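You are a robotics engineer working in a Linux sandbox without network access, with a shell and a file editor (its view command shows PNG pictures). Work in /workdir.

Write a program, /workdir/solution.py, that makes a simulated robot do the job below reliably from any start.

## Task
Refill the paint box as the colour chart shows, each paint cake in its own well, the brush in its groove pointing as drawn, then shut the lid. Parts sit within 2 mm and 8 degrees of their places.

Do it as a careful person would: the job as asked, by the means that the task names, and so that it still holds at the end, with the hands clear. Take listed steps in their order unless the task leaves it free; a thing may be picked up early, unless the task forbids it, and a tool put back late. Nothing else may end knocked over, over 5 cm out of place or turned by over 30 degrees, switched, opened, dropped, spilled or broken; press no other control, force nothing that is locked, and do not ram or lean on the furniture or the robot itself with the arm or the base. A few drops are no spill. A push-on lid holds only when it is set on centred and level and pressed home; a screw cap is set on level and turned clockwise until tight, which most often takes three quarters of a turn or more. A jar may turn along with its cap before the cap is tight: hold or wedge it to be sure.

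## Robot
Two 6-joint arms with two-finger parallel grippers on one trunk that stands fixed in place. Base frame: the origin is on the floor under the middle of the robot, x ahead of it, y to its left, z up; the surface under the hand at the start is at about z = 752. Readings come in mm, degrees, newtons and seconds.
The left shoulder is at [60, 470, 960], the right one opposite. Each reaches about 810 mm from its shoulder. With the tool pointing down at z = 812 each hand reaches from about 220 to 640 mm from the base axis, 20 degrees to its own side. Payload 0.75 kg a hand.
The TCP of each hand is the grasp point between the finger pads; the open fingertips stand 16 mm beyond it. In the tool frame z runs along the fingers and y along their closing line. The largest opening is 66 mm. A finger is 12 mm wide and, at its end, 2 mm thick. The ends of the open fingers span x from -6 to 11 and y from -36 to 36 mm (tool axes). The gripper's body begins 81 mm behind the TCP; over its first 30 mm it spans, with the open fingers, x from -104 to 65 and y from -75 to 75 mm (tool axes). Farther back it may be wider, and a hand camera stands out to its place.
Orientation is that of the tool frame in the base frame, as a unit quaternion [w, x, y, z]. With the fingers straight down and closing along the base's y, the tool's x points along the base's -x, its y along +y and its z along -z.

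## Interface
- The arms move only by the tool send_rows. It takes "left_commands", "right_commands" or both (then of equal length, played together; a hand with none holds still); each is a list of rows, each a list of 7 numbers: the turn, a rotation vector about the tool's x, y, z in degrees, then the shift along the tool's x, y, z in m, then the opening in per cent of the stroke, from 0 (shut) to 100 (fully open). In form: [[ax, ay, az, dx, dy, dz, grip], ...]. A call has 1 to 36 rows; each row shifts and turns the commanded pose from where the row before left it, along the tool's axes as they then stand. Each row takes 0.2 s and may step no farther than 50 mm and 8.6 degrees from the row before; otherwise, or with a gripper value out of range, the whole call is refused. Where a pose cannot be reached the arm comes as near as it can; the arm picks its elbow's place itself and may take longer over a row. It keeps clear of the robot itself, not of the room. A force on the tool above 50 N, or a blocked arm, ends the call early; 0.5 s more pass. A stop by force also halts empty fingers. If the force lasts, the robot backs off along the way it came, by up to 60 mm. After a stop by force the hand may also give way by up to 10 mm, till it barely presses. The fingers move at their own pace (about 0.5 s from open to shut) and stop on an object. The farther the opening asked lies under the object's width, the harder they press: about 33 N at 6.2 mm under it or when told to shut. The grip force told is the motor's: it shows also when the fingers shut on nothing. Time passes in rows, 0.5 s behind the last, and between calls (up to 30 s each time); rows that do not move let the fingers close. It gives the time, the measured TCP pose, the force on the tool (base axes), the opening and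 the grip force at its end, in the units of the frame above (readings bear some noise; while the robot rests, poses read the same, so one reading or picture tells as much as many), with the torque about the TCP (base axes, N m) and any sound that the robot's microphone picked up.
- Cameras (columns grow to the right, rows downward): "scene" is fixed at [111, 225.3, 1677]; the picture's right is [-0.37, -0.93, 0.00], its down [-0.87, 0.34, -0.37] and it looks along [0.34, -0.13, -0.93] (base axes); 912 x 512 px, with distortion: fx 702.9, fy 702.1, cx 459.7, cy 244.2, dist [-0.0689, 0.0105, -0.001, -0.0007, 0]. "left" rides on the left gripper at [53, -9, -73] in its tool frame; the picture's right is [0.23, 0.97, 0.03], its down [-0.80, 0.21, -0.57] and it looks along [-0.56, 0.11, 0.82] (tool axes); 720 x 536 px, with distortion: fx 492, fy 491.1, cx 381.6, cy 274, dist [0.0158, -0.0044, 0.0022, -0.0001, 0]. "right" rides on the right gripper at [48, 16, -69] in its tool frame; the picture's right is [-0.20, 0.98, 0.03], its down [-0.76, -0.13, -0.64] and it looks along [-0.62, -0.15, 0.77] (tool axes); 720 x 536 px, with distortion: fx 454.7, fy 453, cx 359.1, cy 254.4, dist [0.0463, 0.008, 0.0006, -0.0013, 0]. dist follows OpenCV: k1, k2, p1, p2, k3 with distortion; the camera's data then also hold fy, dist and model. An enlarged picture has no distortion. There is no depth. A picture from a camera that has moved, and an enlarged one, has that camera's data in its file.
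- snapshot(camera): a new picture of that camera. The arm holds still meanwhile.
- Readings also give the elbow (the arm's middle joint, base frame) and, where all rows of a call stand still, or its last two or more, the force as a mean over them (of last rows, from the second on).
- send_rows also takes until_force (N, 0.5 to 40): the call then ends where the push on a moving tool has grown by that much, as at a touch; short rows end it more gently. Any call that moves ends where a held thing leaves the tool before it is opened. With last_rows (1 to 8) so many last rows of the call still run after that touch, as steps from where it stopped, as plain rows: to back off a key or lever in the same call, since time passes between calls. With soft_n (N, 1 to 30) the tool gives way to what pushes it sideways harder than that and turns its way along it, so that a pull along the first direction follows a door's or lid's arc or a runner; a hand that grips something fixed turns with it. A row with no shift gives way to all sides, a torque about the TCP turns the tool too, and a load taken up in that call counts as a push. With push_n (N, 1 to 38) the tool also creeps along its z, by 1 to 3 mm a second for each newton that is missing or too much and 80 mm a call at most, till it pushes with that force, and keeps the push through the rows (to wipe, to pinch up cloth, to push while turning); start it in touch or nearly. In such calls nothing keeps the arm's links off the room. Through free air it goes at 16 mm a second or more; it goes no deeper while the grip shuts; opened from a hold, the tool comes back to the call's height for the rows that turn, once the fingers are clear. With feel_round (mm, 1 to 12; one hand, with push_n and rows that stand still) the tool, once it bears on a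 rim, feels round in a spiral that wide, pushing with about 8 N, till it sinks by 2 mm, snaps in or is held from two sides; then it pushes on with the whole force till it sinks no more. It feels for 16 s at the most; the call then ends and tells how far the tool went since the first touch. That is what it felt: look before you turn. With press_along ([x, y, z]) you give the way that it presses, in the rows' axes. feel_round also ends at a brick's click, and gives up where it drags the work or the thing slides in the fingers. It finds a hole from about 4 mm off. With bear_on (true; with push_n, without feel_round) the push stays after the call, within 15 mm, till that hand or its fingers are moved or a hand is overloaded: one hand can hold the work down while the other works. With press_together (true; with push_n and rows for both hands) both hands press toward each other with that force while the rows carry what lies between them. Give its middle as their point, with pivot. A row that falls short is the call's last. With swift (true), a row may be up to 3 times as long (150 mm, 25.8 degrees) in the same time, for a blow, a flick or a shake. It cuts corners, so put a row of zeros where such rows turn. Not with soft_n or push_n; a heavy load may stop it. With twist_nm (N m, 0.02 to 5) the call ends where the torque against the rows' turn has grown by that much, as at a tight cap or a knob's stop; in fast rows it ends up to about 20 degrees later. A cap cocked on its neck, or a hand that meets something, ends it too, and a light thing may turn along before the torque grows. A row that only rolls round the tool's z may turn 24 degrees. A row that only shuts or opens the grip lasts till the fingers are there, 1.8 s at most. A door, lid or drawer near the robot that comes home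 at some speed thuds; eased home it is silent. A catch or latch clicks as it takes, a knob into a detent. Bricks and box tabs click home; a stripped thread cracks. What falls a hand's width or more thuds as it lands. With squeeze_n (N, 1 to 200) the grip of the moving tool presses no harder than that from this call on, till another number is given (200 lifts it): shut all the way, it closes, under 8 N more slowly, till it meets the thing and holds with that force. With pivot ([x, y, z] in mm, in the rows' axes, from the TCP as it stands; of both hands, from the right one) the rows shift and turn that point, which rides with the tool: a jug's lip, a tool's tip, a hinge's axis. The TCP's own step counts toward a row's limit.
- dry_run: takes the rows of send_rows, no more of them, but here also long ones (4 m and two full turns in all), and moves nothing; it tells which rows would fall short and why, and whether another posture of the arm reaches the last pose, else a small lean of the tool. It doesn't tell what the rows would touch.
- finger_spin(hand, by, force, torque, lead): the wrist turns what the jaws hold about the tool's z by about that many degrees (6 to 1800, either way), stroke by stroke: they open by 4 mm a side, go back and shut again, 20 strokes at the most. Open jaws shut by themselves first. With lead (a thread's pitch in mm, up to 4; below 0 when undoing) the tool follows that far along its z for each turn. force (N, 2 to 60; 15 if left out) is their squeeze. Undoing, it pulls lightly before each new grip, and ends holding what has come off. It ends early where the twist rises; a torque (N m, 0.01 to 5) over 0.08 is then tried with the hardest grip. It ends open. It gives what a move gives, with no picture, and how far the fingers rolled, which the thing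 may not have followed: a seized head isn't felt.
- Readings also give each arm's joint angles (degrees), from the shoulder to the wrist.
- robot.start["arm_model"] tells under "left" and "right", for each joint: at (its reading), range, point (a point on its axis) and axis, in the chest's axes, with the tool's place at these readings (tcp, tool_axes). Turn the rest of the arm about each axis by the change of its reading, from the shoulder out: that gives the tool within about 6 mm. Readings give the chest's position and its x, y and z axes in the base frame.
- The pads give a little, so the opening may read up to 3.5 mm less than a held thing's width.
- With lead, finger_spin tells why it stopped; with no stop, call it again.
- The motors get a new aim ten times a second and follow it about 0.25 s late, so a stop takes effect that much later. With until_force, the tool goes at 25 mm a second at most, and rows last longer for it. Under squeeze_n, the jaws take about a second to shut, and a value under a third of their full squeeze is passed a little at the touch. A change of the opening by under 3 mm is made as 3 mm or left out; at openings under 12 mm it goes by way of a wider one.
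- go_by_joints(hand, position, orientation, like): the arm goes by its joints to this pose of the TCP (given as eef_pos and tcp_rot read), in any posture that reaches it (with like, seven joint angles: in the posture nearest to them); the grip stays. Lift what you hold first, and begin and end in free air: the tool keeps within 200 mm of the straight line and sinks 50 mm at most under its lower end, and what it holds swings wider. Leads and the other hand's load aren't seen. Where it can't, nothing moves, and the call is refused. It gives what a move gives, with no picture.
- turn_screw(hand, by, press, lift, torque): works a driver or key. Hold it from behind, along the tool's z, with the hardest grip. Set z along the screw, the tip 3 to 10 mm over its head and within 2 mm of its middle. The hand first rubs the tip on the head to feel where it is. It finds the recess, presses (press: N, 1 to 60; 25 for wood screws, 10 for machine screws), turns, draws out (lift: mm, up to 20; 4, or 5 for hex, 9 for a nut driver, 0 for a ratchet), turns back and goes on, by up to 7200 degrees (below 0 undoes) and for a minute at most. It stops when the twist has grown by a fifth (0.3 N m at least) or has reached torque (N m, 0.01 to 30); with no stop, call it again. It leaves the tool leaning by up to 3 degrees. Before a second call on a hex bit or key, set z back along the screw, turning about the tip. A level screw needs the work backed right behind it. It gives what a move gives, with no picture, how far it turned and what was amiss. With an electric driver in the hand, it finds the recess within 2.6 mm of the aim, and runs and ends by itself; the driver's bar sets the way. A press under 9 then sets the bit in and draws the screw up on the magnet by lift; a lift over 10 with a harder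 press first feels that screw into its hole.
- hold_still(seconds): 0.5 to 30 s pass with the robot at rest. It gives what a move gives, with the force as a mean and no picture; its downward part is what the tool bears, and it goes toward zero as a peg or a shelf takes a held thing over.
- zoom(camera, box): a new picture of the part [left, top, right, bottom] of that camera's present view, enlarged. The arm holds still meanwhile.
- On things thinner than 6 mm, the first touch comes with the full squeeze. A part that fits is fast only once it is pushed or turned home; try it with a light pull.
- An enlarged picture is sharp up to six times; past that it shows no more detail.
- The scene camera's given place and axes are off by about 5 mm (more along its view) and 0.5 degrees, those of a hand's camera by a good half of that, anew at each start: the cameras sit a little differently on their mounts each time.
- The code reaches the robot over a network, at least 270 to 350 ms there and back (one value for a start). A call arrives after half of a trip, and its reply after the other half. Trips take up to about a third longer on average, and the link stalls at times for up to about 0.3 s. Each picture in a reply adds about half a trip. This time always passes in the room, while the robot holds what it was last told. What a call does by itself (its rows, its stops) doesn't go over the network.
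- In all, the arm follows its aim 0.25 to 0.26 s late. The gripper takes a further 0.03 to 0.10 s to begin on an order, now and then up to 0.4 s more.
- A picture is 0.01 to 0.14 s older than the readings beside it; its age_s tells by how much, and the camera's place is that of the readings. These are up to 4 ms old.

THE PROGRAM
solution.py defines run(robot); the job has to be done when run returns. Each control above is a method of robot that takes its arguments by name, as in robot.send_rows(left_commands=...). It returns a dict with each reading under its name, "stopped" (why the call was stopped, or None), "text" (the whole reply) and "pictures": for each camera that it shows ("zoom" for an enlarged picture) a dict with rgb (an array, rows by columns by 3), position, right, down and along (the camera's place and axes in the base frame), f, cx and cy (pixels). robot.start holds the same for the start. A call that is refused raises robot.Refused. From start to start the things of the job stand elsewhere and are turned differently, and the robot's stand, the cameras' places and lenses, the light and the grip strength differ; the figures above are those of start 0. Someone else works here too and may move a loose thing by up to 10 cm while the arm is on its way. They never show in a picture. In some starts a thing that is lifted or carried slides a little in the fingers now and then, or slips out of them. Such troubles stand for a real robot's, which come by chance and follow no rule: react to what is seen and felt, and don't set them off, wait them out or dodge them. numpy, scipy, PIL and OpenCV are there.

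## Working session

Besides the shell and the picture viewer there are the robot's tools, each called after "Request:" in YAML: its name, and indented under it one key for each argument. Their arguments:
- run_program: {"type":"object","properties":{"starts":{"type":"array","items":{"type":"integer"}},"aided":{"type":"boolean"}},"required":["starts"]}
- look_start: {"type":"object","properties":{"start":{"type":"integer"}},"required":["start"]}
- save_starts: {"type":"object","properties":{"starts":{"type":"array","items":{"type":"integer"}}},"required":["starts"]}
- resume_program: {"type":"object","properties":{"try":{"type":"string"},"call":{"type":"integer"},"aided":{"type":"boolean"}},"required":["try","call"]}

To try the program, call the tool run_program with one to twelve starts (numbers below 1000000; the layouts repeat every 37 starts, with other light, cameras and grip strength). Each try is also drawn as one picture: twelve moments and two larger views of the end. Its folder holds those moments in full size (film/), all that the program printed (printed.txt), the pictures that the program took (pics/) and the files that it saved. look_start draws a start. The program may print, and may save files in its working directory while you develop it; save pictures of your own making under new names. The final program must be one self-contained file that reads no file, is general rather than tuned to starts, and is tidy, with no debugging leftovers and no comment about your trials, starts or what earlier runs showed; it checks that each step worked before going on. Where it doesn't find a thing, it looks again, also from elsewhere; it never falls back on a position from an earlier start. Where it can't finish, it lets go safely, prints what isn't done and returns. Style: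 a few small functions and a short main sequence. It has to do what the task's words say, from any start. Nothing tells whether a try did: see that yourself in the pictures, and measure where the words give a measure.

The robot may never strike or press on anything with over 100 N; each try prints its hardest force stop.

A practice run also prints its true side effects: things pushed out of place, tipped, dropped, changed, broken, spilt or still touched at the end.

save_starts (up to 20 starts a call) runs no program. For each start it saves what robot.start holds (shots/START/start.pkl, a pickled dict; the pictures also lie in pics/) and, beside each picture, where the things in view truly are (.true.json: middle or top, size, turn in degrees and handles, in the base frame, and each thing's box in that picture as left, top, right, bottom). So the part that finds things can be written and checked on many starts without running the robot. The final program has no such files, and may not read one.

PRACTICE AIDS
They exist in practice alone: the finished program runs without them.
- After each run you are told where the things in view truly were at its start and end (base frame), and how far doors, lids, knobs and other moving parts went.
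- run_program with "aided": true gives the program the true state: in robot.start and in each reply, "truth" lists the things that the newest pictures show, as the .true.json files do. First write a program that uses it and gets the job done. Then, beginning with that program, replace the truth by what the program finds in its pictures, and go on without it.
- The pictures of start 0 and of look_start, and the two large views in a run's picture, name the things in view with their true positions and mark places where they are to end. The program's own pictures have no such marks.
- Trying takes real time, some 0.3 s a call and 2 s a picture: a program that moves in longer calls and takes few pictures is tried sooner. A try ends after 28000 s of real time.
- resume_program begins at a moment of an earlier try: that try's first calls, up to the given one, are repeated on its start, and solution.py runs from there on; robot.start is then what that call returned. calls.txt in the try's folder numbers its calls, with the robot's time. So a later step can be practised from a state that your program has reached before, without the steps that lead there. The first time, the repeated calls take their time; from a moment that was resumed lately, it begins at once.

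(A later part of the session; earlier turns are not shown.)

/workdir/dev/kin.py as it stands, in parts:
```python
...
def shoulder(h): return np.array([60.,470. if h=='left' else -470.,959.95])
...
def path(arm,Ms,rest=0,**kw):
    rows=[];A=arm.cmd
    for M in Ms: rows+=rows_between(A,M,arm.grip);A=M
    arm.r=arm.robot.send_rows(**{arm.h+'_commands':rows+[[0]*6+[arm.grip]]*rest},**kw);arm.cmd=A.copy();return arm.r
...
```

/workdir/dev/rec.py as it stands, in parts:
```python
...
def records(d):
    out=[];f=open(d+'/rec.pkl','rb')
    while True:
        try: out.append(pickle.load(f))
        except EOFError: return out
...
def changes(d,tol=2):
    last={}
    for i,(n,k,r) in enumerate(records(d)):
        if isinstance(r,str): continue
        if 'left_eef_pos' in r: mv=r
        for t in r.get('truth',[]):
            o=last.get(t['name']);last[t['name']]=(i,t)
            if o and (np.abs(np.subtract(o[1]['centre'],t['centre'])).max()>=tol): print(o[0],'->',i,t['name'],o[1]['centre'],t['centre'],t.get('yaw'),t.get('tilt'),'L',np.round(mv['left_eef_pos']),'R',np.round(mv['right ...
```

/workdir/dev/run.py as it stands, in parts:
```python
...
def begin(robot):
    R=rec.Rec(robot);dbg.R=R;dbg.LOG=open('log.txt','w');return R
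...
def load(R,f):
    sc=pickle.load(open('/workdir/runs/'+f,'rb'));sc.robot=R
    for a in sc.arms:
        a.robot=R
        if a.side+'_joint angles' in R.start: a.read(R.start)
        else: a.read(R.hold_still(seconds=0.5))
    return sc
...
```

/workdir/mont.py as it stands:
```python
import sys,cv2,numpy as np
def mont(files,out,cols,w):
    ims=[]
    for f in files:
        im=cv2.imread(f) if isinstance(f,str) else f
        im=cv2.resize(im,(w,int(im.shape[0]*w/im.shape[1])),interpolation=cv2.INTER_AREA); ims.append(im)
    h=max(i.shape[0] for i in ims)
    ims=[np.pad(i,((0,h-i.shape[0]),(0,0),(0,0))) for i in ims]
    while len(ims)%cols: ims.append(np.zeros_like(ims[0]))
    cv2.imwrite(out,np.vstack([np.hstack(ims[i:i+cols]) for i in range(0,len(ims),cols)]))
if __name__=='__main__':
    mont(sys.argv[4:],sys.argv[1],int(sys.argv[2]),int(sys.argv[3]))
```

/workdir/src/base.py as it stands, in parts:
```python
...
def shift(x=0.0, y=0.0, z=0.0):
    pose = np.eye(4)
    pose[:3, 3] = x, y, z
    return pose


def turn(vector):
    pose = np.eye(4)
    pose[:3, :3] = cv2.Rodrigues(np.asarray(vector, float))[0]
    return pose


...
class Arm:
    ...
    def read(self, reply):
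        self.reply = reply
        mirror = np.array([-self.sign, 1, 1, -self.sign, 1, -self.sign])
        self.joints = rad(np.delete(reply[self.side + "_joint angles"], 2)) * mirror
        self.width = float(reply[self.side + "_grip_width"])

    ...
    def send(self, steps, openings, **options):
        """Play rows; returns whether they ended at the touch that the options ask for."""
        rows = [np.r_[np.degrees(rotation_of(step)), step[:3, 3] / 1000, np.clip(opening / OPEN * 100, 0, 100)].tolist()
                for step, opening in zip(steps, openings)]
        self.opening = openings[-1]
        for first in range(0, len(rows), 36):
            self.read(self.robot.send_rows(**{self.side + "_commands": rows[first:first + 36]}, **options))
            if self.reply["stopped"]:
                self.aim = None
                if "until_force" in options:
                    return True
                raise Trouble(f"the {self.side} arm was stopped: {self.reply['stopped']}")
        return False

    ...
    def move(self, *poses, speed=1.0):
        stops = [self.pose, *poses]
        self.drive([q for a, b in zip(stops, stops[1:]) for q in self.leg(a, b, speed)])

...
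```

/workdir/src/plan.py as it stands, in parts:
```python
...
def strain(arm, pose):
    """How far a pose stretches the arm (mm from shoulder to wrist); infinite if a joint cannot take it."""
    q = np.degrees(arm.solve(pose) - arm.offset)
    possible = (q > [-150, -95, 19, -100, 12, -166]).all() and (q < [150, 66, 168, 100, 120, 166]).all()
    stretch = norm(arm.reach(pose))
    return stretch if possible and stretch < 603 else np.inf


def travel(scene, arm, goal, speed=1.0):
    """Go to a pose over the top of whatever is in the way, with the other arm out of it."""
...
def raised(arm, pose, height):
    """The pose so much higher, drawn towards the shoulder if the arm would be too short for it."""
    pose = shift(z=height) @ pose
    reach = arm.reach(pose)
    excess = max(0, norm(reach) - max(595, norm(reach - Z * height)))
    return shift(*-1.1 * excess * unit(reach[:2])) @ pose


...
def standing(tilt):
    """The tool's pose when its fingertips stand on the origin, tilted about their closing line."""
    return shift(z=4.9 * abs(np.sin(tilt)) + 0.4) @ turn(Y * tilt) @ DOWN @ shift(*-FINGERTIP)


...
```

```bash
cd /workdir; ls runs/021_start0 | head -20; sed -n 1,140p runs/021_start0/log.txt | grep -v -E "candidate|found" | cut -c1-170
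```

```text
calls.txt
dbg
film
film.png
log.txt
pics
printed.txt
rec.pkl
scene_found.pkl
scene_full.pkl
solution.py
37 brush drawn 0 63
45 survey 0.24 0.99
69 CARRY paint cake 8 1.38 left 11.42 0.00 True
71    re-anchor [-0.08 -1.03 1.61 -0.01 -0.81 -0.01]
72   track [0.68 0.84 0.61 -0.57] 0.78 0.22 0.16 1.22
75   track [-0.39 0.28 0.38 0.70] 0.69 0.31 0.11 1.18
76   felt True 7.26 0.00 [-2.37 -0.11 6.88 0.03 0.42 -0.35]
79   track [0.02 -0.17 0.32 -0.18] 0.70 0.30 0.16 1.12
80   felt True 15.41 0.00 [0.39 0.25 15.10 0.11 0.11 0.01]
83   track [0.09 0.11 0.41 0.19] 0.68 0.32 0.15 1.15
84   felt True 9.27 0.00 [-0.70 -0.88 8.87 -0.16 0.43 0.18]
84 TROUBLE paint cake 8 the fingers did not get down beside paint cake 8
94 CARRY paint cake 8 1.58 left 11.42 -0.00 True
97   track [0.36 -0.02 0.61 -1.16] 0.85 0.15 0.16 1.20
98    re-anchor [0.02 0.01 -0.96 -0.01 0.13 -0.00]
99   track [-0.48 -0.17 0.31 0.80] 0.68 0.32 0.16 1.13
101   felt True 8.26 0.00 [-0.99 -0.28 7.96 -0.08 0.13 0.10]
104   track [-0.05 0.36 0.39 -0.14] 0.67 0.33 0.16 1.10
105   felt True 12.86 0.00 [-0.22 0.03 12.47 0.11 0.01 -0.10]
108   track [-0.01 0.09 0.36 -0.18] 0.70 0.30 0.15 1.11
109   felt True 15.92 0.00 [1.38 -0.88 15.56 -0.11 -0.37 0.12]
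109 TROUBLE paint cake 8 the fingers did not get down beside paint cake 8
119 CARRY paint cake 11 0.00 left 11.42 0.00 True
121   track [4.71 -3.42 0.16 88.18] 0.15 0.85 0.31 0.02
121 TROUBLE paint cake 11 paint cake 11 is not where it was
130 CARRY paint cake 5 0.75 left 11.42 -11.00 True
132   track [0.59 -0.02 2.09 -0.42] 0.78 0.15 0.20 1.29
134   track [-0.46 -1.59 0.28 -0.12] 0.41 0.59 0.09 0.97
135   felt True 3.54 0.00 [0.77 3.86 3.26 1.04 -0.13 0.03]
138   track [0.25 0.25 0.48 -0.19] 0.62 0.38 0.09 1.08
139   felt True 14.18 0.00 [-0.21 0.09 13.70 0.25 0.02 0.06]
142   track [0.14 0.23 0.42 -0.21] 0.61 0.39 0.08 1.05
143   felt True 12.10 0.00 [0.15 1.29 11.68 0.34 -0.16 -0.16]
143 TROUBLE paint cake 5 the fingers did not get down beside paint cake 5
154 CARRY paint cake 5 0.72 left 11.42 -11.00 True
155    re-anchor [0.06 -0.45 0.92 -0.16 -0.18 0.53]
157   track [0.85 -0.22 2.28 -0.35] 0.82 0.13 0.21 1.28
159   track [-0.14 -1.24 0.43 -0.43] 0.62 0.38 0.08 1.07
160   felt True 4.83 0.00 [0.24 4.05 4.41 0.65 -0.07 -0.13]
163   track [0.01 -0.11 0.41 0.03] 0.59 0.41 0.07 1.04
164   felt True 15.78 0.00 [0.16 0.02 15.37 0.14 -0.08 0.04]
167   track [0.00 0.24 0.47 0.01] 0.63 0.37 0.07 1.06
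168   felt True 3.57 0.00 [0.96 4.37 3.10 1.03 -0.20 0.38]
168 TROUBLE paint cake 5 the fingers did not get down beside paint cake 5
180 CARRY paint cake 3 1.37 left 11.42 22.00 True
182    re-anchor [-0.08 0.70 -1.37 -0.21 0.69 -0.25]
183   track [0.70 -0.03 1.72 -0.35] 0.93 0.07 0.06 0.94
186   track [0.39 1.33 0.10 0.18] 0.47 0.53 0.10 0.96
187   felt True 1.72 0.00 [0.46 2.14 1.62 -0.05 0.13 0.04]
188   track [0.02 -0.39 0.02 -0.22] 0.66 0.34 0.07 0.77
189   shut 10.90 11.42 [-0.00 -2.26 0.06]
192   held [2.40 -0.13 0.02 -0.12 -0.03 -0.27] 0.51 0.06 10.90
195   box [0.42 -0.02 0.10 -0.14 -0.36 -0.10] 0.39 0.00 0.02
195   held [-0.09 0.10 0.04 -0.01 0.02 -0.11] 0.51 0.06 10.90
195   miss [-0.38 1.40 109.79 0.27 0.25 0.28]
197   box [-0.39 -0.44 0.48 0.19 0.01 0.06] 0.41 0.00 0.03
197   held [-0.08 0.08 0.05 -0.13 0.00 -0.17] 0.50 0.07 10.90
197   miss [0.81 1.62 10.68 -0.02 -0.42 -0.04]
198    settle [1.27 1.11 1.77 0.16 -0.22 0.09]
199    settle [0.80 2.10 1.98 0.30 -0.20 0.02]
200    settle [1.35 1.98 1.68 0.34 -0.39 -0.09]
201    settle [1.52 1.64 1.53 0.24 -0.38 -0.22]
202    settle [1.68 1.57 1.48 0.45 -0.29 -0.34]
203    settle [0.98 2.04 2.20 0.44 -0.21 -0.42]
204    settle [0.90 2.04 2.20 0.43 -0.44 0.14]
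205   box [0.03 0.12 0.22 -0.10 0.02 -0.01] 0.40 0.00 0.03
205   held [-0.08 0.02 0.03 0.06 0.04 0.19] 0.37 0.20 10.90
205   miss [0.63 2.08 1.44 0.59 -0.41 0.06]
206    settle [-0.56 -0.97 -0.29 -0.23 0.23 0.06]
207    settle [-0.87 -0.31 -0.23 -0.19 0.22 -0.06]
208    settle [-0.15 -0.29 0.26 -0.11 0.14 0.18]
209   box [0.06 -0.44 -0.10 -0.02 0.01 -0.04] 0.41 0.00 0.04
209   held [0.65 -0.25 -0.01 0.04 0.01 0.33] 0.26 0.34 10.90
209   miss [0.32 0.26 0.66 0.03 0.07 0.11]
212 RESULT paint cake 3 [-0.11 1.12 10.00] yaw 0 tilt 0 box [426.0, 161.0, 760.0] 90
212 CARRY paint cake 11 0.27 left 11.42 11.00 True
214   track [0.22 0.10 0.80 0.08] 0.78 0.22 0.07 0.79
216   track [0.65 0.18 0.33 0.30] 0.68 0.32 0.16 0.84
217   felt True 2.10 1.72 [1.65 -1.62 0.04 -0.07 0.17 0.15]
218   track [-0.07 0.10 0.00 0.08] 0.73 0.27 0.28 0.92
219   shut 11.10 11.42 [0.00 1.57 0.73]
222   held [0.05 -0.08 -0.00 0.04 0.02 -0.27] 0.33 0.11 11.10
224   box [0.75 0.69 -0.52 0.17 -0.12 0.05] 0.86 0.02 0.02
224   held [0.01 0.13 -0.03 0.06 -0.04 -0.26] 0.28 0.16 11.10
224   miss [-0.61 -1.74 110.44 -0.22 -0.12 -0.03]
226   box [-0.72 -0.45 0.41 -0.00 -0.03 0.02] 0.64 0.01 0.03
226   held [-1.02 0.14 -0.00 0.00 0.00 -0.03] 0.20 0.22 11.10
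226   miss [0.53 1.65 7.82 0.36 -0.17 0.07]
227    settle [0.22 -0.40 -0.26 0.02 -0.17 0.23]
228   box [-0.03 -0.12 -0.01 0.00 -0.02 0.01] 0.57 0.01 0.02
228   held [0.02 -0.01 -0.03 0.04 -0.04 -0.59] 0.23 0.23 11.10
228   miss [0.06 0.39 -0.44 0.14 -0.21 0.20]
231 RESULT paint cake 11 [-0.66 -0.45 10.00] yaw 0 tilt 0 box [426.0, 163.0, 760.0] 90
231 CARRY paint cake 9 1.99 left 26.69 22.00 True
233   track [-0.85 0.08 -0.37 -0.32] 0.93 0.07 0.06 0.50
235   track [0.21 -0.27 -0.22 -0.61] 0.69 0.31 0.09 0.48
236   felt True 11.76 2.10 [1.65 -0.88 9.88 -0.06 -0.51 0.59]
239   track [0.37 0.01 -0.27 0.06] 0.64 0.36 0.11 0.48
240   felt True 1.98 2.10 [1.02 0.19 0.16 0.21 0.07 -0.04]
241   track [0.04 -0.17 -0.03 0.47] 0.63 0.37 0.11 0.59
```

View /workdir/start0/pics/000_scene.png

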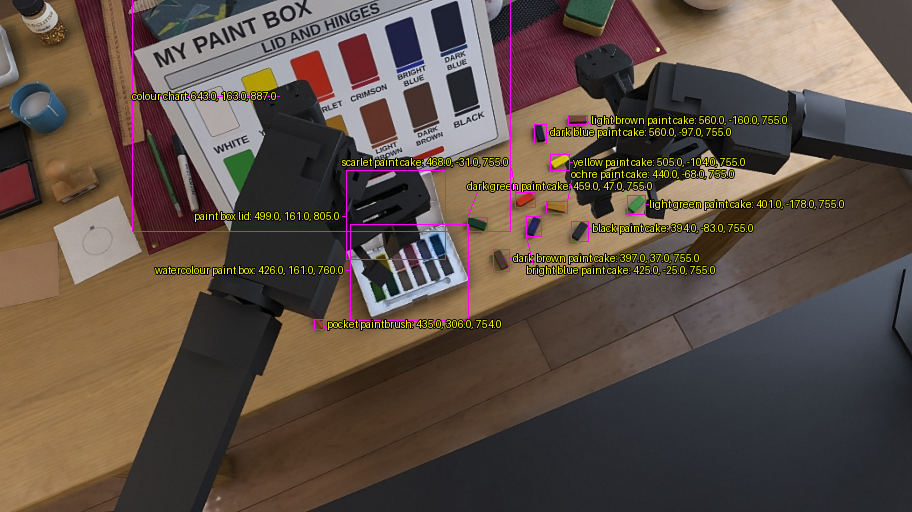

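```bash
cd /workdir; cat > t28.py <<'E'
import sys;sys.path[:0]=['dev']
from h import *
for s in (0,29,5,8,3,7):
    R=rec.records(f'runs/021_start{s}');print('start',s)
    prev=None
    for i,(n,k,r) in enumerate(R):
        if isinstance(r,str) or 'left_eef_pos' not in r: continue
        if 'until_force' in k:
            side='left' if 'left_commands' in k else 'right'
            d=np.subtract(r[side+'_eef_pos'],prev[side+'_eef_pos'])
            sh=np.array([60,470 if side=='left' else -470])
            if s in(0,29): print(i,side,k['until_force'],len(k[side+'_commands']),'r %.0f'%norm(r[side+'_eef_pos'][:2]-sh),d,'F0',np.array(prev[side+'_ft_force']),'F',np.array(r[side+'_ft_force']),'dt %.1f'%(r['clock']-prev['clock']),str(r['stopped'])[:130])
        prev=r
E
OMP_NUM_THREADS=1 python t28.py | cut -c1-260
```

```text
start 0
76 left 8 21 r 579 [-0.40  0.00 -4.10] F0 [-1.30  1.60  2.40] F [ 0.00 -1.20 -0.30] dt 1.9 stopped in row 2 (left hand): the force on the tool changed by as much as was asked; the commanded pose now lies on the row's line
80 left 8 22 r 581 [0.00 0.80 0.30] F0 [-0.90  1.30 -3.40] F [-2.30  1.70 -0.20] dt 1.9 stopped in row 2 (left hand): the force on the tool changed by as much as was asked; the commanded pose now lies on the row's line
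84 left 8 22 r 580 [-0.70 -0.70 -5.60] F0 [  9.60 -10.40  -4.00] F [ 8.90 -9.50 -1.30] dt 2.4 stopped in row 2 (left hand): the force on the tool changed by as much as was asked; the commanded pose now lies on the row's line
101 left 8 21 r 580 [ 2.00 -2.20 -3.90] F0 [-7.40  7.30  0.60] F [ 0.30 -0.50 -1.20] dt 1.7 stopped in row 3 (left hand): the force on the tool changed by as much as was asked; the commanded pose now lies on the row's line
105 left 8 22 r 581 [ 0.30 -0.90 -0.40] F0 [ 0.10 -0.80 -4.10] F [ 5.80 -6.80  0.10] dt 1.8 stopped in row 2 (left hand): the force on the tool changed by as much as was asked; the commanded pose now lies on the row's line
109 left 8 23 r 582 [ 0.50 -1.10 -0.20] F0 [ 3.10 -2.90 -4.10] F [-2.60  2.20  0.20] dt 2.0 stopped in row 1 (left hand): the force on the tool changed by as much as was asked; the commanded pose now lies on the row's line
135 left 8 22 r 612 [-0.40 -1.90 -8.50] F0 [-4.60  6.30  2.10] F [-6.50  7.70  0.30] dt 2.5 stopped in row 5 (left hand): the force on the tool changed by as much as was asked; the commanded pose now lies on the row's line
139 left 8 23 r 616 [-0.70  0.20 -1.30] F0 [ 2.20 -1.10 -2.70] F [ 4.90 -7.20  0.00] dt 1.9 stopped in row 2 (left hand): the force on the tool changed by as much as was asked; the commanded pose now lies on the row's line
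143 left 8 22 r 614 [-0.20  0.40 -1.60] F0 [  9.80 -12.70  -3.10] F [ 3.10 -3.20 -0.40] dt 2.4 stopped in row 3 (left hand): the force on the tool changed by as much as was asked; the commanded pose now lies on the row's line
160 left 8 23 r 611 [ -2.00   3.00 -12.10] F0 [ 0.40 -2.10  2.50] F [-0.50  1.10 -1.60] dt 3.1 stopped in row 5 (left hand): the force on the tool changed by as much as was asked; the commanded pose now lies on the row's line
164 left 8 22 r 615 [ 0.60 -0.30  1.30] F0 [ 0.00 -0.90 -3.70] F [-6.20  7.50  0.30] dt 1.8 stopped in row 2 (left hand): the force on the tool changed by as much as was asked; the commanded pose now lies on the row's line
168 left 8 22 r 611 [ -1.20   4.60 -10.20] F0 [  9.60 -13.80  -3.30] F [ 0.70 -1.00 -1.30] dt 3.0 stopped in row 5 (left hand): the force on the tool changed by as much as was asked; the commanded pose now lies on the row's line
187 left 8 22 r 636 [  2.20   1.30 -10.70] F0 [-5.50  5.70  3.40] F [ 0.00 -0.10  2.00] dt 3.2 stopped in row 8 (left hand): the force on the tool changed by as much as was asked; the commanded pose now lies on the row's line
217 left 8 22 r 590 [  2.00   1.60 -13.50] F0 [ 0.70 -2.00  1.70] F [ 2.20 -6.30  2.00] dt 4.6 stopped in row 13 (left hand): the force on the tool changed by as much as was asked; the commanded pose now lies on the row's lin
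236 left 8 22 r 649 [-1.00  1.60 -4.60] F0 [ 1.80 -0.90  1.70] F [ 2.70 -4.30 -0.90] dt 2.1 stopped in row 1 (left hand): the force on the tool changed by as much as was asked; the commanded pose now lies on the row's line
240 left 8 22 r 649 [  0.00   0.90 -13.60] F0 [  6.70 -13.10  -3.80] F [-1.90  2.70  2.90] dt 4.5 stopped in row 12 (left hand): the force on the tool changed by as much as was asked; the commanded pose now lies on the row's lin
287 left 8 22 r 640 [ -0.40  -0.10 -11.70] F0 [-0.90  1.10  1.90] F [-0.50  1.90  2.60] dt 3.8 stopped in row 10 (left hand): the force on the tool changed by as much as was asked; the commanded pose now lies on the row's lin
309 right 8 21 r 572 [ 1.50  0.40 -2.70] F0 [-5.00 -3.90  0.80] F [ 6.00  4.50 -0.80] dt 1.8 stopped in row 2 (right hand): the force on the tool changed by as much as was asked; the commanded pose now lies on the row's lin
313 right 8 23 r 569 [ -3.60  -2.90 -10.40] F0 [-1.20 -1.50 -4.00] F [ 4.80  3.20 -1.10] dt 3.0 stopped in row 5 (right hand): the force on the tool changed by as much as was asked; the commanded pose now lies on the row's lin
317 right 8 23 r 574 [-0.40 -0.10  1.80] F0 [ 1.70  2.60 -2.90] F [-8.10 -6.90  0.50] dt 1.9 stopped in row 2 (right hand): the force on the tool changed by as much as was asked; the commanded pose now lies on the row's lin
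332 right 8 22 r 572 [ 0.50  0.00 -1.40] F0 [-0.70  0.50  1.90] F [ 2.40  1.90 -0.10] dt 1.9 stopped in row 2 (right hand): the force on the tool changed by as much as was asked; the commanded pose now lies on the row's lin
336 right 8 23 r 575 [-0.90  0.20 -0.10] F0 [-1.10 -1.60 -3.60] F [-3.60 -3.60  0.30] dt 1.9 stopped in row 2 (right hand): the force on the tool changed by as much as was asked; the commanded pose now lies on the row's lin
340 right 8 22 r 573 [ 0.00 -0.10 -2.30] F0 [11.20  8.50 -3.00] F [ 7.80  5.50 -0.80] dt 2.2 stopped in row 2 (right hand): the force on the tool changed by as much as was asked; the commanded pose now lies on the row's lin
378 right 8 23 r 525 [-0.50  0.50 -1.20] F0 [-0.50  0.40  2.00] F [ 4.80  3.70 -1.00] dt 2.4 stopped in row 2 (right hand): the force on the tool changed by as much as was asked; the commanded pose now lies on the row's lin
382 right 8 22 r 523 [-0.40 -0.30 -0.60] F0 [ 5.00  3.60 -3.50] F [-0.50  0.20 -0.90] dt 2.2 stopped in row 3 (right hand): the force on the tool changed by as much as was asked; the commanded pose now lies on the row's lin
386 right 8 23 r 524 [ -0.20  -1.70 -16.00] F0 [-0.10 -0.70 -0.90] F [2.90 2.20 3.90] dt 4.8 stopped in row 16 (right hand): the force on the tool changed by as much as was asked; the commanded pose now lies on the row's li
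393 right 8 29 r 562 [-1.30 -2.40 -2.80] F0 [2.20 1.90 2.40] F [-1.40 -2.40  0.20] dt 2.0 stopped in row 2 (right hand): the force on the tool changed by as much as was asked; the commanded pose now lies on the row's lin
403 left 8 22 r 564 [ 0.70  0.50 -0.20] F0 [ 0.00 -1.80  2.80] F [ 1.60 -3.30 -0.30] dt 2.1 stopped in row 2 (left hand): the force on the tool changed by as much as was asked; the commanded pose now lies on the row's line
407 left 8 23 r 563 [-0.50  1.20 -2.40] F0 [-0.30  0.30 -0.20] F [ 1.30 -2.60 -1.50] dt 1.9 stopped in row 2 (left hand): the force on the tool changed by as much as was asked; the commanded pose now lies on the row's line
411 left 8 22 r 564 [ -0.40   0.10 -15.50] F0 [-3.80  4.90 -0.70] F [ 5.70 -6.70  3.20] dt 4.5 stopped in row 14 (left hand): the force on the tool changed by as much as was asked; the commanded pose now lies on the row's lin
451 right 8 21 r 455 [ 6.80 -0.50 -9.90] F0 [-0.30  0.10 -0.70] F [-1.00 -0.90  3.00] dt 3.6 stopped in row 12 (right hand): the force on the tool changed by as much as was asked; the commanded pose now lies on the row's li
458 right 8 29 r 563 [ -2.50  -2.50 -28.30] F0 [1.20 2.30 2.90] F [-2.00 -3.20 -1.00] dt 3.9 stopped in row 13 (right hand): the force on the tool changed by as much as was asked; the commanded pose now lies on the row's li
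468 left 8 23 r 563 [-0.20  1.30  0.00] F0 [ 0.40 -1.80  1.70] F [ 0.80 -1.70  0.00] dt 2.6 stopped in row 2 (left hand): the force on the tool changed by as much as was asked; the commanded pose now lies on the row's line
472 left 8 21 r 564 [ 0.10 -1.50 -0.50] F0 [  7.80 -12.20  -3.50] F [ 3.90 -5.50 -0.40] dt 2.3 stopped in row 2 (left hand): the force on the tool changed by as much as was asked; the commanded pose now lies on the row's line
476 left 8 22 r 564 [ 1.10 -0.70  0.90] F0 [ 1.30  0.00 -3.40] F [ 3.50 -6.20 -1.20] dt 1.9 stopped in row 2 (left hand): the force on the tool changed by as much as was asked; the commanded pose now lies on the row's line
491 left 8 23 r 562 [ -1.80   0.00 -16.90] F0 [ 1.40 -1.70  2.40] F [ 2.90 -4.00  2.10] dt 4.8 stopped in row 14 (left hand): the force on the tool changed by as much as was asked; the commanded pose now lies on the row's lin
520 right 8 21 r 580 [-0.60 -0.70 -5.20] F0 [1.10 1.50 1.40] F [ 1.50  1.00 -1.90] dt 1.8 stopped in row 2 (right hand): the force on the tool changed by as much as was asked; the commanded pose now lies on the row's lin
524 right 8 23 r 584 [1.20 0.70 0.60] F0 [-1.70 -0.10 -3.20] F [-0.70 -0.90  0.60] dt 2.2 stopped in row 2 (right hand): the force on the tool changed by as much as was asked; the commanded pose now lies on the row's lin
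528 right 8 22 r 583 [ 0.80 -0.40  0.80] F0 [-0.30  0.40  0.20] F [5.70 3.50 0.10] dt 1.9 stopped in row 3 (right hand): the force on the tool changed by as much as was asked; the commanded pose now lies on the row's lin
543 right 8 23 r 582 [-1.50 -0.20 -2.90] F0 [1.50 1.60 1.60] F [ 4.40  2.60 -1.60] dt 2.3 stopped in row 2 (right hand): the force on the tool changed by as much as was asked; the commanded pose now lies on the row's lin
547 right 8 23 r 583 [-1.20  0.60 -1.70] F0 [-9.40 -6.20  1.80] F [ 7.00  4.00 -0.80] dt 2.1 stopped in row 2 (right hand): the force on the tool changed by as much as was asked; the commanded pose now lies on the row's lin
551 right 8 23 r 584 [ 1.70 -0.70  1.30] F0 [10.70  7.20 -2.50] F [ 6.40  3.90 -0.70] dt 2.0 stopped in row 3 (right hand): the force on the tool changed by as much as was asked; the commanded pose now lies on the row's lin
567 right 8 24 r 518 [-1.70 -1.70 -2.30] F0 [1.70 0.80 2.10] F [ 2.60  1.30 -0.40] dt 2.2 stopped in row 2 (right hand): the force on the tool changed by as much as was asked; the commanded pose now lies on the row's lin
571 right 8 23 r 515 [ -1.60  -2.10 -15.40] F0 [ 9.20  6.20 -3.30] F [-1.90 -1.40  2.30] dt 4.2 stopped in row 12 (right hand): the force on the tool changed by as much as was asked; the commanded pose now lies on the row's li
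578 right 8 29 r 564 [ 0.90  0.20 -0.30] F0 [-1.10 -3.20  2.20] F [-0.80 -1.90  0.60] dt 1.5 stopped in row 2 (right hand): the force on the tool changed by as much as was asked; the commanded pose now lies on the row's lin
587 left 8 20 r 559 [-1.80  3.20 -7.00] F0 [ 1.10 -1.10  1.90] F [-3.30  4.00 -0.30] dt 2.2 stopped in row 2 (left hand): the force on the tool changed by as much as was asked; the commanded pose now lies on the row's line
708 left 8 22 r 576 [-3.00  1.10 -4.40] F0 [ 1.60 -0.30  2.40] F [ 0.10  0.20 -0.10] dt 2.2 stopped in row 2 (left hand): the force on the tool changed by as much as was asked; the commanded pose now lies on the row's line
712 left 8 21 r 578 [0.40 0.10 1.10] F0 [ 1.00 -0.40 -4.10] F [-3.80  3.90  0.90] dt 1.9 stopped in row 1 (left hand): the force on the tool changed by as much as was asked; the commanded pose now lies on the row's line
716 left 8 21 r 575 [ 1.80  0.90 -0.50] F0 [ 2.10 -2.60 -3.70] F [-1.20  1.60  0.10] dt 2.4 stopped in row 2 (left hand): the force on the tool changed by as much as was asked; the commanded pose now lies on the row's line
725 left 8 22 r 410 [ -0.60  -3.40 -16.50] F0 [-0.60  0.00  2.50] F [-2.50  1.60  2.20] dt 4.6 stopped in row 16 (left hand): the force on the tool changed by as much as was asked; the commanded pose now lies on the row's lin
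771 left 10 29 r 445 [  0.40   0.90 -27.00] F0 [ 2.20 -1.20  2.40] F [-1.00  0.90  0.60] dt 4.7 stopped in row 19 (left hand): the force on the tool changed by as much as was asked; the commanded pose now lies on the row's lin
start 29
73 left 8 23 r 532 [-1.10  1.00 -1.30] F0 [ 0.80 -1.00  1.70] F [-0.30 -0.10 -0.30] dt 2.4 stopped in row 2 (left hand): the force on the tool changed by as much as was asked; the commanded pose now lies on the row's line
77 left 8 23 r 529 [ -1.70   1.40 -13.80] F0 [ 5.60 -4.60 -3.00] F [-3.70  3.10  0.80] dt 4.3 stopped in row 12 (left hand): the force on the tool changed by as much as was asked; the commanded pose now lies on the row's lin
117 left 8 23 r 556 [ -3.00   1.90 -16.80] F0 [ 1.20 -0.80  3.20] F [-5.60  2.80  0.70] dt 5.2 stopped in row 14 (left hand): the force on the tool changed by as much as was asked; the commanded pose now lies on the row's lin
149 left 8 22 r 555 [  0.40   1.70 -14.20] F0 [ 1.10 -1.00  2.90] F [ 5.40 -3.40  2.80] dt 4.2 stopped in row 12 (left hand): the force on the tool changed by as much as was asked; the commanded pose now lies on the row's lin
175 left 8 22 r 511 [-0.20  0.10 -1.40] F0 [ 0.50 -0.20  2.20] F [ 0.40 -0.80 -0.70] dt 2.4 stopped in row 2 (left hand): the force on the tool changed by as much as was asked; the commanded pose now lies on the row's line
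179 left 8 23 r 510 [ -0.10   1.90 -14.70] F0 [ 1.80 -1.80 -3.90] F [ 2.90 -1.40  4.00] dt 4.4 stopped in row 12 (left hand): the force on the tool changed by as much as was asked; the commanded pose now lies on the row's lin
214 left 8 23 r 546 [-0.50  0.00 -0.40] F0 [ 1.20 -1.20  2.10] F [ 0.90 -1.30  0.20] dt 2.4 stopped in row 2 (left hand): the force on the tool changed by as much as was asked; the commanded pose now lies on the row's line
218 left 8 22 r 547 [ 0.80 -0.50 -2.10] F0 [ 4.60 -5.10 -4.10] F [-1.70  0.80  0.00] dt 2.6 stopped in row 4 (left hand): the force on the tool changed by as much as was asked; the commanded pose now lies on the row's line
222 left 8 23 r 545 [-0.70  0.80  0.50] F0 [ 1.70 -0.50 -3.40] F [-4.50  5.70  0.60] dt 2.0 stopped in row 2 (left hand): the force on the tool changed by as much as was asked; the commanded pose now lies on the row's line
237 left 8 23 r 546 [-0.70  0.20 -0.60] F0 [ 1.90 -1.00  2.30] F [ 0.30 -0.10 -0.20] dt 2.3 stopped in row 2 (left hand): the force on the tool changed by as much as was asked; the commanded pose now lies on the row's line
241 left 8 22 r 546 [-0.20  0.40  0.40] F0 [ 8.70 -9.40 -3.10] F [-2.00  0.60  0.30] dt 2.2 stopped in row 2 (left hand): the force on the tool changed by as much as was asked; the commanded pose now lies on the row's line
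245 left 8 23 r 545 [-1.70  1.00 -1.70] F0 [-7.90  8.30  1.60] F [-6.10  5.40  0.20] dt 2.0 stopped in row 2 (left hand): the force on the tool changed by as much as was asked; the commanded pose now lies on the row's line
262 left 8 23 r 591 [-0.20 -1.00 -1.50] F0 [ 1.20 -1.20  2.70] F [ 6.90 -6.60 -1.00] dt 2.3 stopped in row 2 (left hand): the force on the tool changed by as much as was asked; the commanded pose now lies on the row's line
266 left 8 23 r 588 [-2.30  2.10 -2.50] F0 [-6.20  5.50 -0.50] F [-6.20  6.00 -0.50] dt 1.9 stopped in row 2 (left hand): the force on the tool changed by as much as was asked; the commanded pose now lies on the row's line
270 left 8 23 r 590 [ -1.70   0.40 -16.10] F0 [-6.40  6.50  2.60] F [ 0.10 -0.50  3.00] dt 4.4 stopped in row 14 (left hand): the force on the tool changed by as much as was asked; the commanded pose now lies on the row's lin
296 left 8 22 r 614 [-0.50  1.80 -3.40] F0 [-0.10 -0.10  2.10] F [-0.20  0.40 -0.70] dt 2.1 stopped in row 1 (left hand): the force on the tool changed by as much as was asked; the commanded pose now lies on the row's line
300 left 8 22 r 614 [ 0.30 -0.70  0.10] F0 [ 13.90 -11.80  -3.80] F [ 7.90 -6.90 -0.80] dt 2.1 stopped in row 1 (left hand): the force on the tool changed by as much as was asked; the commanded pose now lies on the row's line
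304 left 8 23 r 614 [-0.40 -1.00 -2.40] F0 [-11.20  10.40   2.20] F [-4.40  2.90  0.50] dt 1.9 stopped in row 1 (left hand): the force on the tool changed by as much as was asked; the commanded pose now lies on the row's line
445 left 8 22 r 633 [-0.60 -0.10 -2.40] F0 [-2.10  1.40  1.80] F [-3.80  3.10 -1.40] dt 2.1 stopped in row 3 (left hand): the force on the tool changed by as much as was asked; the commanded pose now lies on the row's line
449 left 8 22 r 635 [ 0.60 -0.80  0.00] F0 [-0.40  1.90 -2.90] F [ 0.80 -1.10 -1.10] dt 1.9 stopped in row 1 (left hand): the force on the tool changed by as much as was asked; the commanded pose now lies on the row's line
453 left 8 22 r 633 [ -3.80   0.30 -10.10] F0 [ 8.30 -6.80 -2.60] F [-2.00  1.40  0.80] dt 3.3 stopped in row 5 (left hand): the force on the tool changed by as much as was asked; the commanded pose now lies on the row's line
468 left 8 22 r 634 [-0.80  0.70 -3.60] F0 [ 1.50 -1.90  2.80] F [ 2.40 -1.80 -0.50] dt 1.9 stopped in row 2 (left hand): the force on the tool changed by as much as was asked; the commanded pose now lies on the row's line
472 left 8 23 r 634 [-1.10  0.50  0.10] F0 [ 3.50 -1.20 -4.10] F [-3.60  2.40 -0.20] dt 2.6 stopped in row 2 (left hand): the force on the tool changed by as much as was asked; the commanded pose now lies on the row's line
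476 left 8 23 r 636 [-2.00  0.80 -2.20] F0 [ 3.20 -3.30 -0.40] F [-0.60  0.60  0.10] dt 2.0 stopped in row 2 (left hand): the force on the tool changed by as much as was asked; the commanded pose now lies on the row's line
513 left 8 23 r 637 [-0.20  0.00 -2.60] F0 [ 1.70 -2.30  1.90] F [ 7.30 -7.60  0.20] dt 2.0 stopped in row 2 (left hand): the force on the tool changed by as much as was asked; the commanded pose now lies on the row's line
517 left 8 24 r 638 [-1.10  1.70 -0.10] F0 [ 4.60 -4.10 -2.80] F [-6.80  7.40  0.50] dt 2.3 stopped in row 2 (left hand): the force on the tool changed by as much as was asked; the commanded pose now lies on the row's line
521 left 8 22 r 638 [  0.00   0.30 -13.30] F0 [-10.00   9.10   1.90] F [-0.40  0.10  0.10] dt 3.1 stopped in row 8 (left hand): the force on the tool changed by as much as was asked; the commanded pose now lies on the row's line
607 right 8 24 r 610 [-0.90 -1.30 -1.10] F0 [1.40 1.50 1.90] F [ 6.50  5.80 -0.80] dt 2.0 stopped in row 1 (right hand): the force on the tool changed by as much as was asked; the commanded pose now lies on the row's lin
611 right 8 23 r 610 [-0.70 -1.10 -2.30] F0 [ 5.30  4.50 -0.20] F [ 4.60  3.90 -0.10] dt 2.2 stopped in row 2 (right hand): the force on the tool changed by as much as was asked; the commanded pose now lies on the row's lin
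615 right 8 23 r 608 [-1.50 -1.40 -0.70] F0 [-5.10 -4.50 -0.50] F [-6.50 -7.70  0.70] dt 2.2 stopped in row 2 (right hand): the force on the tool changed by as much as was asked; the commanded pose now lies on the row's lin
630 right 8 23 r 611 [-0.50 -0.50 -1.30] F0 [1.90 1.90 2.90] F [-1.90 -1.20 -0.30] dt 1.9 stopped in row 1 (right hand): the force on the tool changed by as much as was asked; the commanded pose now lies on the row's lin
634 right 8 22 r 607 [ -1.30  -3.10 -14.20] F0 [10.50 10.40 -3.80] F [-6.80 -6.20  0.80] dt 4.1 stopped in row 10 (right hand): the force on the tool changed by as much as was asked; the commanded pose now lies on the row's li
641 right 8 29 r 582 [  0.50   0.20 -30.20] F0 [ 0.40 -0.20  1.70] F [4.70 6.60 2.80] dt 4.8 stopped in row 18 (right hand): the force on the tool changed by as much as was asked; the commanded pose now lies on the row's li
651 left 8 22 r 582 [-1.30  1.90 -3.20] F0 [-0.60  0.50  2.40] F [-1.60  3.30 -0.10] dt 2.3 stopped in row 2 (left hand): the force on the tool changed by as much as was asked; the commanded pose now lies on the row's line
655 left 8 21 r 579 [-0.80  1.90 -5.40] F0 [ 5.70 -7.90 -3.60] F [-0.30 -0.60 -0.20] dt 2.6 stopped in row 3 (left hand): the force on the tool changed by as much as was asked; the commanded pose now lies on the row's line
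659 left 8 22 r 583 [-0.30  0.10 -1.60] F0 [-0.70  1.10 -2.70] F [-0.50  0.10 -0.50] dt 2.0 stopped in row 2 (left hand): the force on the tool changed by as much as was asked; the commanded pose now lies on the row's line
702 left 10 30 r 446 [ -0.80  -0.30 -25.70] F0 [-4.90  3.10  1.50] F [-1.90  0.90  2.50] dt 5.0 stopped in row 19 (left hand): the force on the tool changed by as much as was asked; the commanded pose now lies on the row's lin
704 left 20 27 r 445 [-0.40  0.40 -3.90] F0 [-2.60  1.70  2.10] F [-0.10  0.10  4.30] dt 3.8 stopped in row 13 (left hand): the force on the tool changed by as much as was asked; the commanded pose now lies on the row's lin
start 5
start 8
start 3
start 7
```

```bash
cd /workdir; grep -H SAVED runs/021_start*/log.txt; cp solution.py dev/drv_full021.py; cat > solution.py <<'E'
import sys;sys.path[:0]=['/workdir/src','/workdir/dev']
from run import *
def run(robot):
    R=begin(robot);sc=load(R,'021_start0/scene_found.pkl');first=True
    for side,xy,tilt in ((0,(400,290),0),(0,(365,0),0),(0,(350,-50),22),(1,(350,-150),0),(1,(350,20),-11)):
        arm=sc.arms[side];arm.opening=25
        d=np.array(xy)-arm.shoulder[:2]
        pose=shift(*xy,sc.table)@turn(Z*np.arctan2(d[1],d[0]))@standing(rad(-abs(tilt)))
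        print(side,xy,strain(arm,pose))
        travel(sc,arm,raised(arm,pose,60))
        for push,n,h in ((2,4,6),(2,8,6),(4,4,6),(4,8,6),(2,8,15)):
            arm.move(raised(arm,pose,30),raised(arm,pose,h),speed=0.6)
            p0=arm.pose;c0=arm.reply['clock'];t=time.time()
            arm.send([np.eye(4)]*n,[25]*n,push_n=push,press_along=(-arm.aim[2,:3]).tolist());arm.aim=None
            if first: print(arm.reply['text'][:1500]);first=False
            p1=arm.pose;f=arm.reply[arm.side+'_ft_force'];c1=arm.reply['clock'];t=time.time()-t
            arm.read(R.hold_still(seconds=.5))
            print('  ',push,n,h,(p0-pose)[:3,3],(p1-pose)[:3,3],(arm.pose-pose)[:3,3],np.array(f),'%.1f %.1f'%(c1-c0,t))
        arm.move(raised(arm,pose,60))
E
```

```text
runs/021_start0/log.txt:69 SAVED found
runs/021_start0/log.txt:763 SAVED full
runs/021_start29/log.txt:67 SAVED found
runs/021_start29/log.txt:694 SAVED full
runs/021_start3/log.txt:69 SAVED found
runs/021_start3/log.txt:563 SAVED full
runs/021_start5/log.txt:68 SAVED found
runs/021_start5/log.txt:710 SAVED full
runs/021_start7/log.txt:69 SAVED found
runs/021_start8/log.txt:63 SAVED found
```

Request:
resume_program:
  try: "021_start0"
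  call: 69
  aided: true

```text
start 0: the program ran to its end; ended at 387 s after 112 calls; force stops 0; side effects: none; picture: runs/022_start0/film.png
truly, at the start (base frame, mm): watercolour paint box middle [426.0, 161.0, 760.0], turned 90.0 degrees; light green paint cake middle [401.0, -178.0, 755.0], turned 24.0 degrees; white paint cake middle [497.0, -190.0, 755.0], turned 103.0 degrees; dark green paint cake middle [459.0, 47.0, 755.0], turned 137.0 degrees; yellow paint cake middle [505.0, -104.0, 755.0], turned -171.0 degrees; ochre paint cake middle [440.0, -68.0, 755.0], turned -35.0 degrees; scarlet paint cake middle [468.0, -31.0, 755.0], turned -170.0 degrees; light brown paint cake middle [560.0, -160.0, 755.0], turned -20.0 degrees; crimson paint cake middle [469.0, -147.0, 755.0], turned -115.0 degrees; dark brown paint cake middle [397.0, 37.0, 755.0], turned 93.0 degrees; bright blue paint cake middle [425.0, -25.0, 755.0], turned 43.0 degrees; black paint cake middle [394.0, -83.0, 755.0], turned 33.0 degrees; dark blue paint cake middle [560.0, -97.0, 755.0], turned 78.0 degrees; pocket paintbrush middle [435.0, 306.0, 754.0], turned 12.0 degrees; paint box lid middle [499.0, 161.0, 805.0], turned to 122.0 degrees (shut 0.0, open 122.0); colour chart middle [643.0, 163.0, 887.0], turned -88.0 degrees
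truly, at the end (base frame, mm): watercolour paint box middle [426.0, 161.0, 760.0], turned 90.0 degrees; white paint cake middle [497.0, -190.0, 755.0], turned 103.0 degrees; dark green paint cake middle [459.0, 47.0, 755.0], turned 137.0 degrees; yellow paint cake middle [505.0, -104.0, 755.0], turned -171.0 degrees; scarlet paint cake middle [468.0, -31.0, 755.0], turned -170.0 degrees; light brown paint cake middle [560.0, -160.0, 755.0], turned -20.0 degrees; crimson paint cake middle [469.0, -147.0, 755.0], turned -115.0 degrees; dark brown paint cake middle [397.0, 37.0, 755.0], turned 93.0 degrees; bright blue paint cake middle [425.0, -25.0, 755.0], turned 43.0 degrees; dark blue paint cake middle [560.0, -97.0, 755.0], turned 78.0 degrees; pocket paintbrush middle [436.0, 305.0, 754.0], turned 12.0 degrees; paint box lid middle [499.0, 161.0, 805.0], turned to 122.0 degrees (shut 0.0, open 122.0); colour chart middle [643.0, 163.0, 887.0], turned -88.0 degrees; bauble card middle [640.0, 556.0, 752.0], turned -82.0 degrees
truly, parts that move: paint box lid turns from 0 (shut) to 122 (open) degrees: 122 at the start, 122 to 122 on the way, 122 at the end
   2 4 6 [0.59 0.02 4.79] [ 0.66 -0.03  1.40] [ 0.66 -0.03  1.40] [ 0.00 -0.50  1.80] 1.6 1.2
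   2 8 6 [ 0.33 -0.88  6.13] [ 0.45 -0.94  0.72] [ 0.45 -0.94  0.72] [1.10 0.30 9.70] 2.4 1.8
   4 4 6 [-0.06  0.62  6.13] [0.66 0.22 1.40] [0.66 0.22 1.40] [-1.30  0.90  8.30] 1.6 1.5
   4 8 6 [ 0.35 -0.89  7.15] [-0.16 -0.61  0.72] [-0.16 -0.61  0.72] [-2.20  0.90  8.80] 2.5 2.1
   2 8 15 [-0.19  0.44 14.92] [0.41 0.11 7.48] [0.12 0.26 6.81] [0.80 0.00 2.30] 2.5 1.8
0 (365, 0) 563.1264778119912
   2 4 6 [-1.78  2.68  2.54] [-1.20  1.79  1.55] [-1.20  1.79  1.55] [-3.70  6.30  7.40] 1.6 1.2
   2 8 6 [-0.98  0.86  4.00] [-0.50  0.12  1.54] [-0.50  0.12  1.54] [-1.70  2.00  6.40] 2.4 1.8
   4 4 6 [-0.07  0.65  4.98] [0.15 0.31 2.03] [0.15 0.31 2.03] [-2.50  3.20 10.00] 1.7 1.3
   4 8 6 [-0.15 -0.43  4.97] [-0.03 -0.61  1.52] [-0.03 -0.61  1.52] [-1.80  2.20  8.00] 2.4 2.2
   2 8 15 [-1.53  2.90 10.87] [-1.87  2.83  1.07] [-1.87  2.83  1.07] [-5.20  9.40  7.10] 2.4 1.8
0 (350, -50) 517.2136787454788
   2 4 6 [0.44 1.52 5.34] [0.59 1.25 1.85] [0.59 1.25 1.85] [-3.40  3.70  7.60] 1.7 1.2
   2 8 6 [-1.71 -1.42  5.71] [-2.46 -0.07  1.73] [-2.46 -0.07  1.73] [-1.00  2.40  6.30] 2.4 1.7
   4 4 6 [0.29 0.96 4.84] [0.44 0.69 2.26] [0.44 0.69 2.26] [-4.00  6.00 11.20] 1.7 1.2
   4 8 6 [-3.25  1.37  3.58] [-3.44  1.28  1.78] [-3.44  1.28  1.78] [-2.80  6.60  8.20] 2.5 1.7
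   2 8 15 [ 0.50  0.58 15.07] [0.52 0.52 2.43] [0.52 0.52 2.43] [-1.40  2.40 10.00] 2.5 1.7
1 (350, -150) 434.7035790012411
   2 4 6 [-1.27  0.19  6.06] [-2.15 -0.79  0.76] [-2.15 -0.79  0.76] [ 1.30 -0.40  2.50] 1.6 1.1
   2 8 6 [-0.44 -1.88  4.18] [-0.56 -1.65 -1.13] [-0.56 -1.65 -1.13] [-3.50 -3.20  7.40] 2.5 1.7
   4 4 6 [ 0.49 -0.87  4.93] [-0.18 -1.61 -0.75] [-0.18 -1.61 -0.75] [-0.50 -1.60  9.40] 1.6 1.1
   4 8 6 [-1.43  0.40  4.93] [-1.31  0.90 -0.38] [-1.31  0.90 -0.38] [-1.10 -1.20  8.80] 2.5 1.9
   2 8 15 [-0.38  0.41 14.41] [-0.49 -0.45  4.93] [-0.67 -0.27  4.17] [-0.10  0.30  1.60] 2.4 1.6
1 (350, 20) 530.981513940659
   2 4 6 [-0.56 -0.61  4.33] [-0.49 -0.48 -0.71] [-0.49 -0.48 -0.71] [-1.10 -1.20  5.50] 1.7 1.3
   2 8 6 [-0.58 -0.11  4.92] [-0.85 -0.56 -1.16] [-0.85 -0.56 -1.16] [-3.20 -3.70  7.20] 2.5 1.7
   4 4 6 [-0.21 -0.90  4.00] [-0.32 -1.08 -1.09] [-0.32 -1.08 -1.09] [-0.70 -2.60  9.30] 1.6 1.2
   4 8 6 [-2.71 -1.23  4.73] [-2.50 -0.88 -0.75] [-2.50 -0.88 -0.75] [-2.50 -4.60  8.60] 2.5 1.7
   2 8 15 [ 0.37 -1.32 13.01] [ 0.73 -0.73 -0.32] [ 0.73 -0.73 -0.32] [-0.80 -1.10  4.80] 2.4 1.7
```

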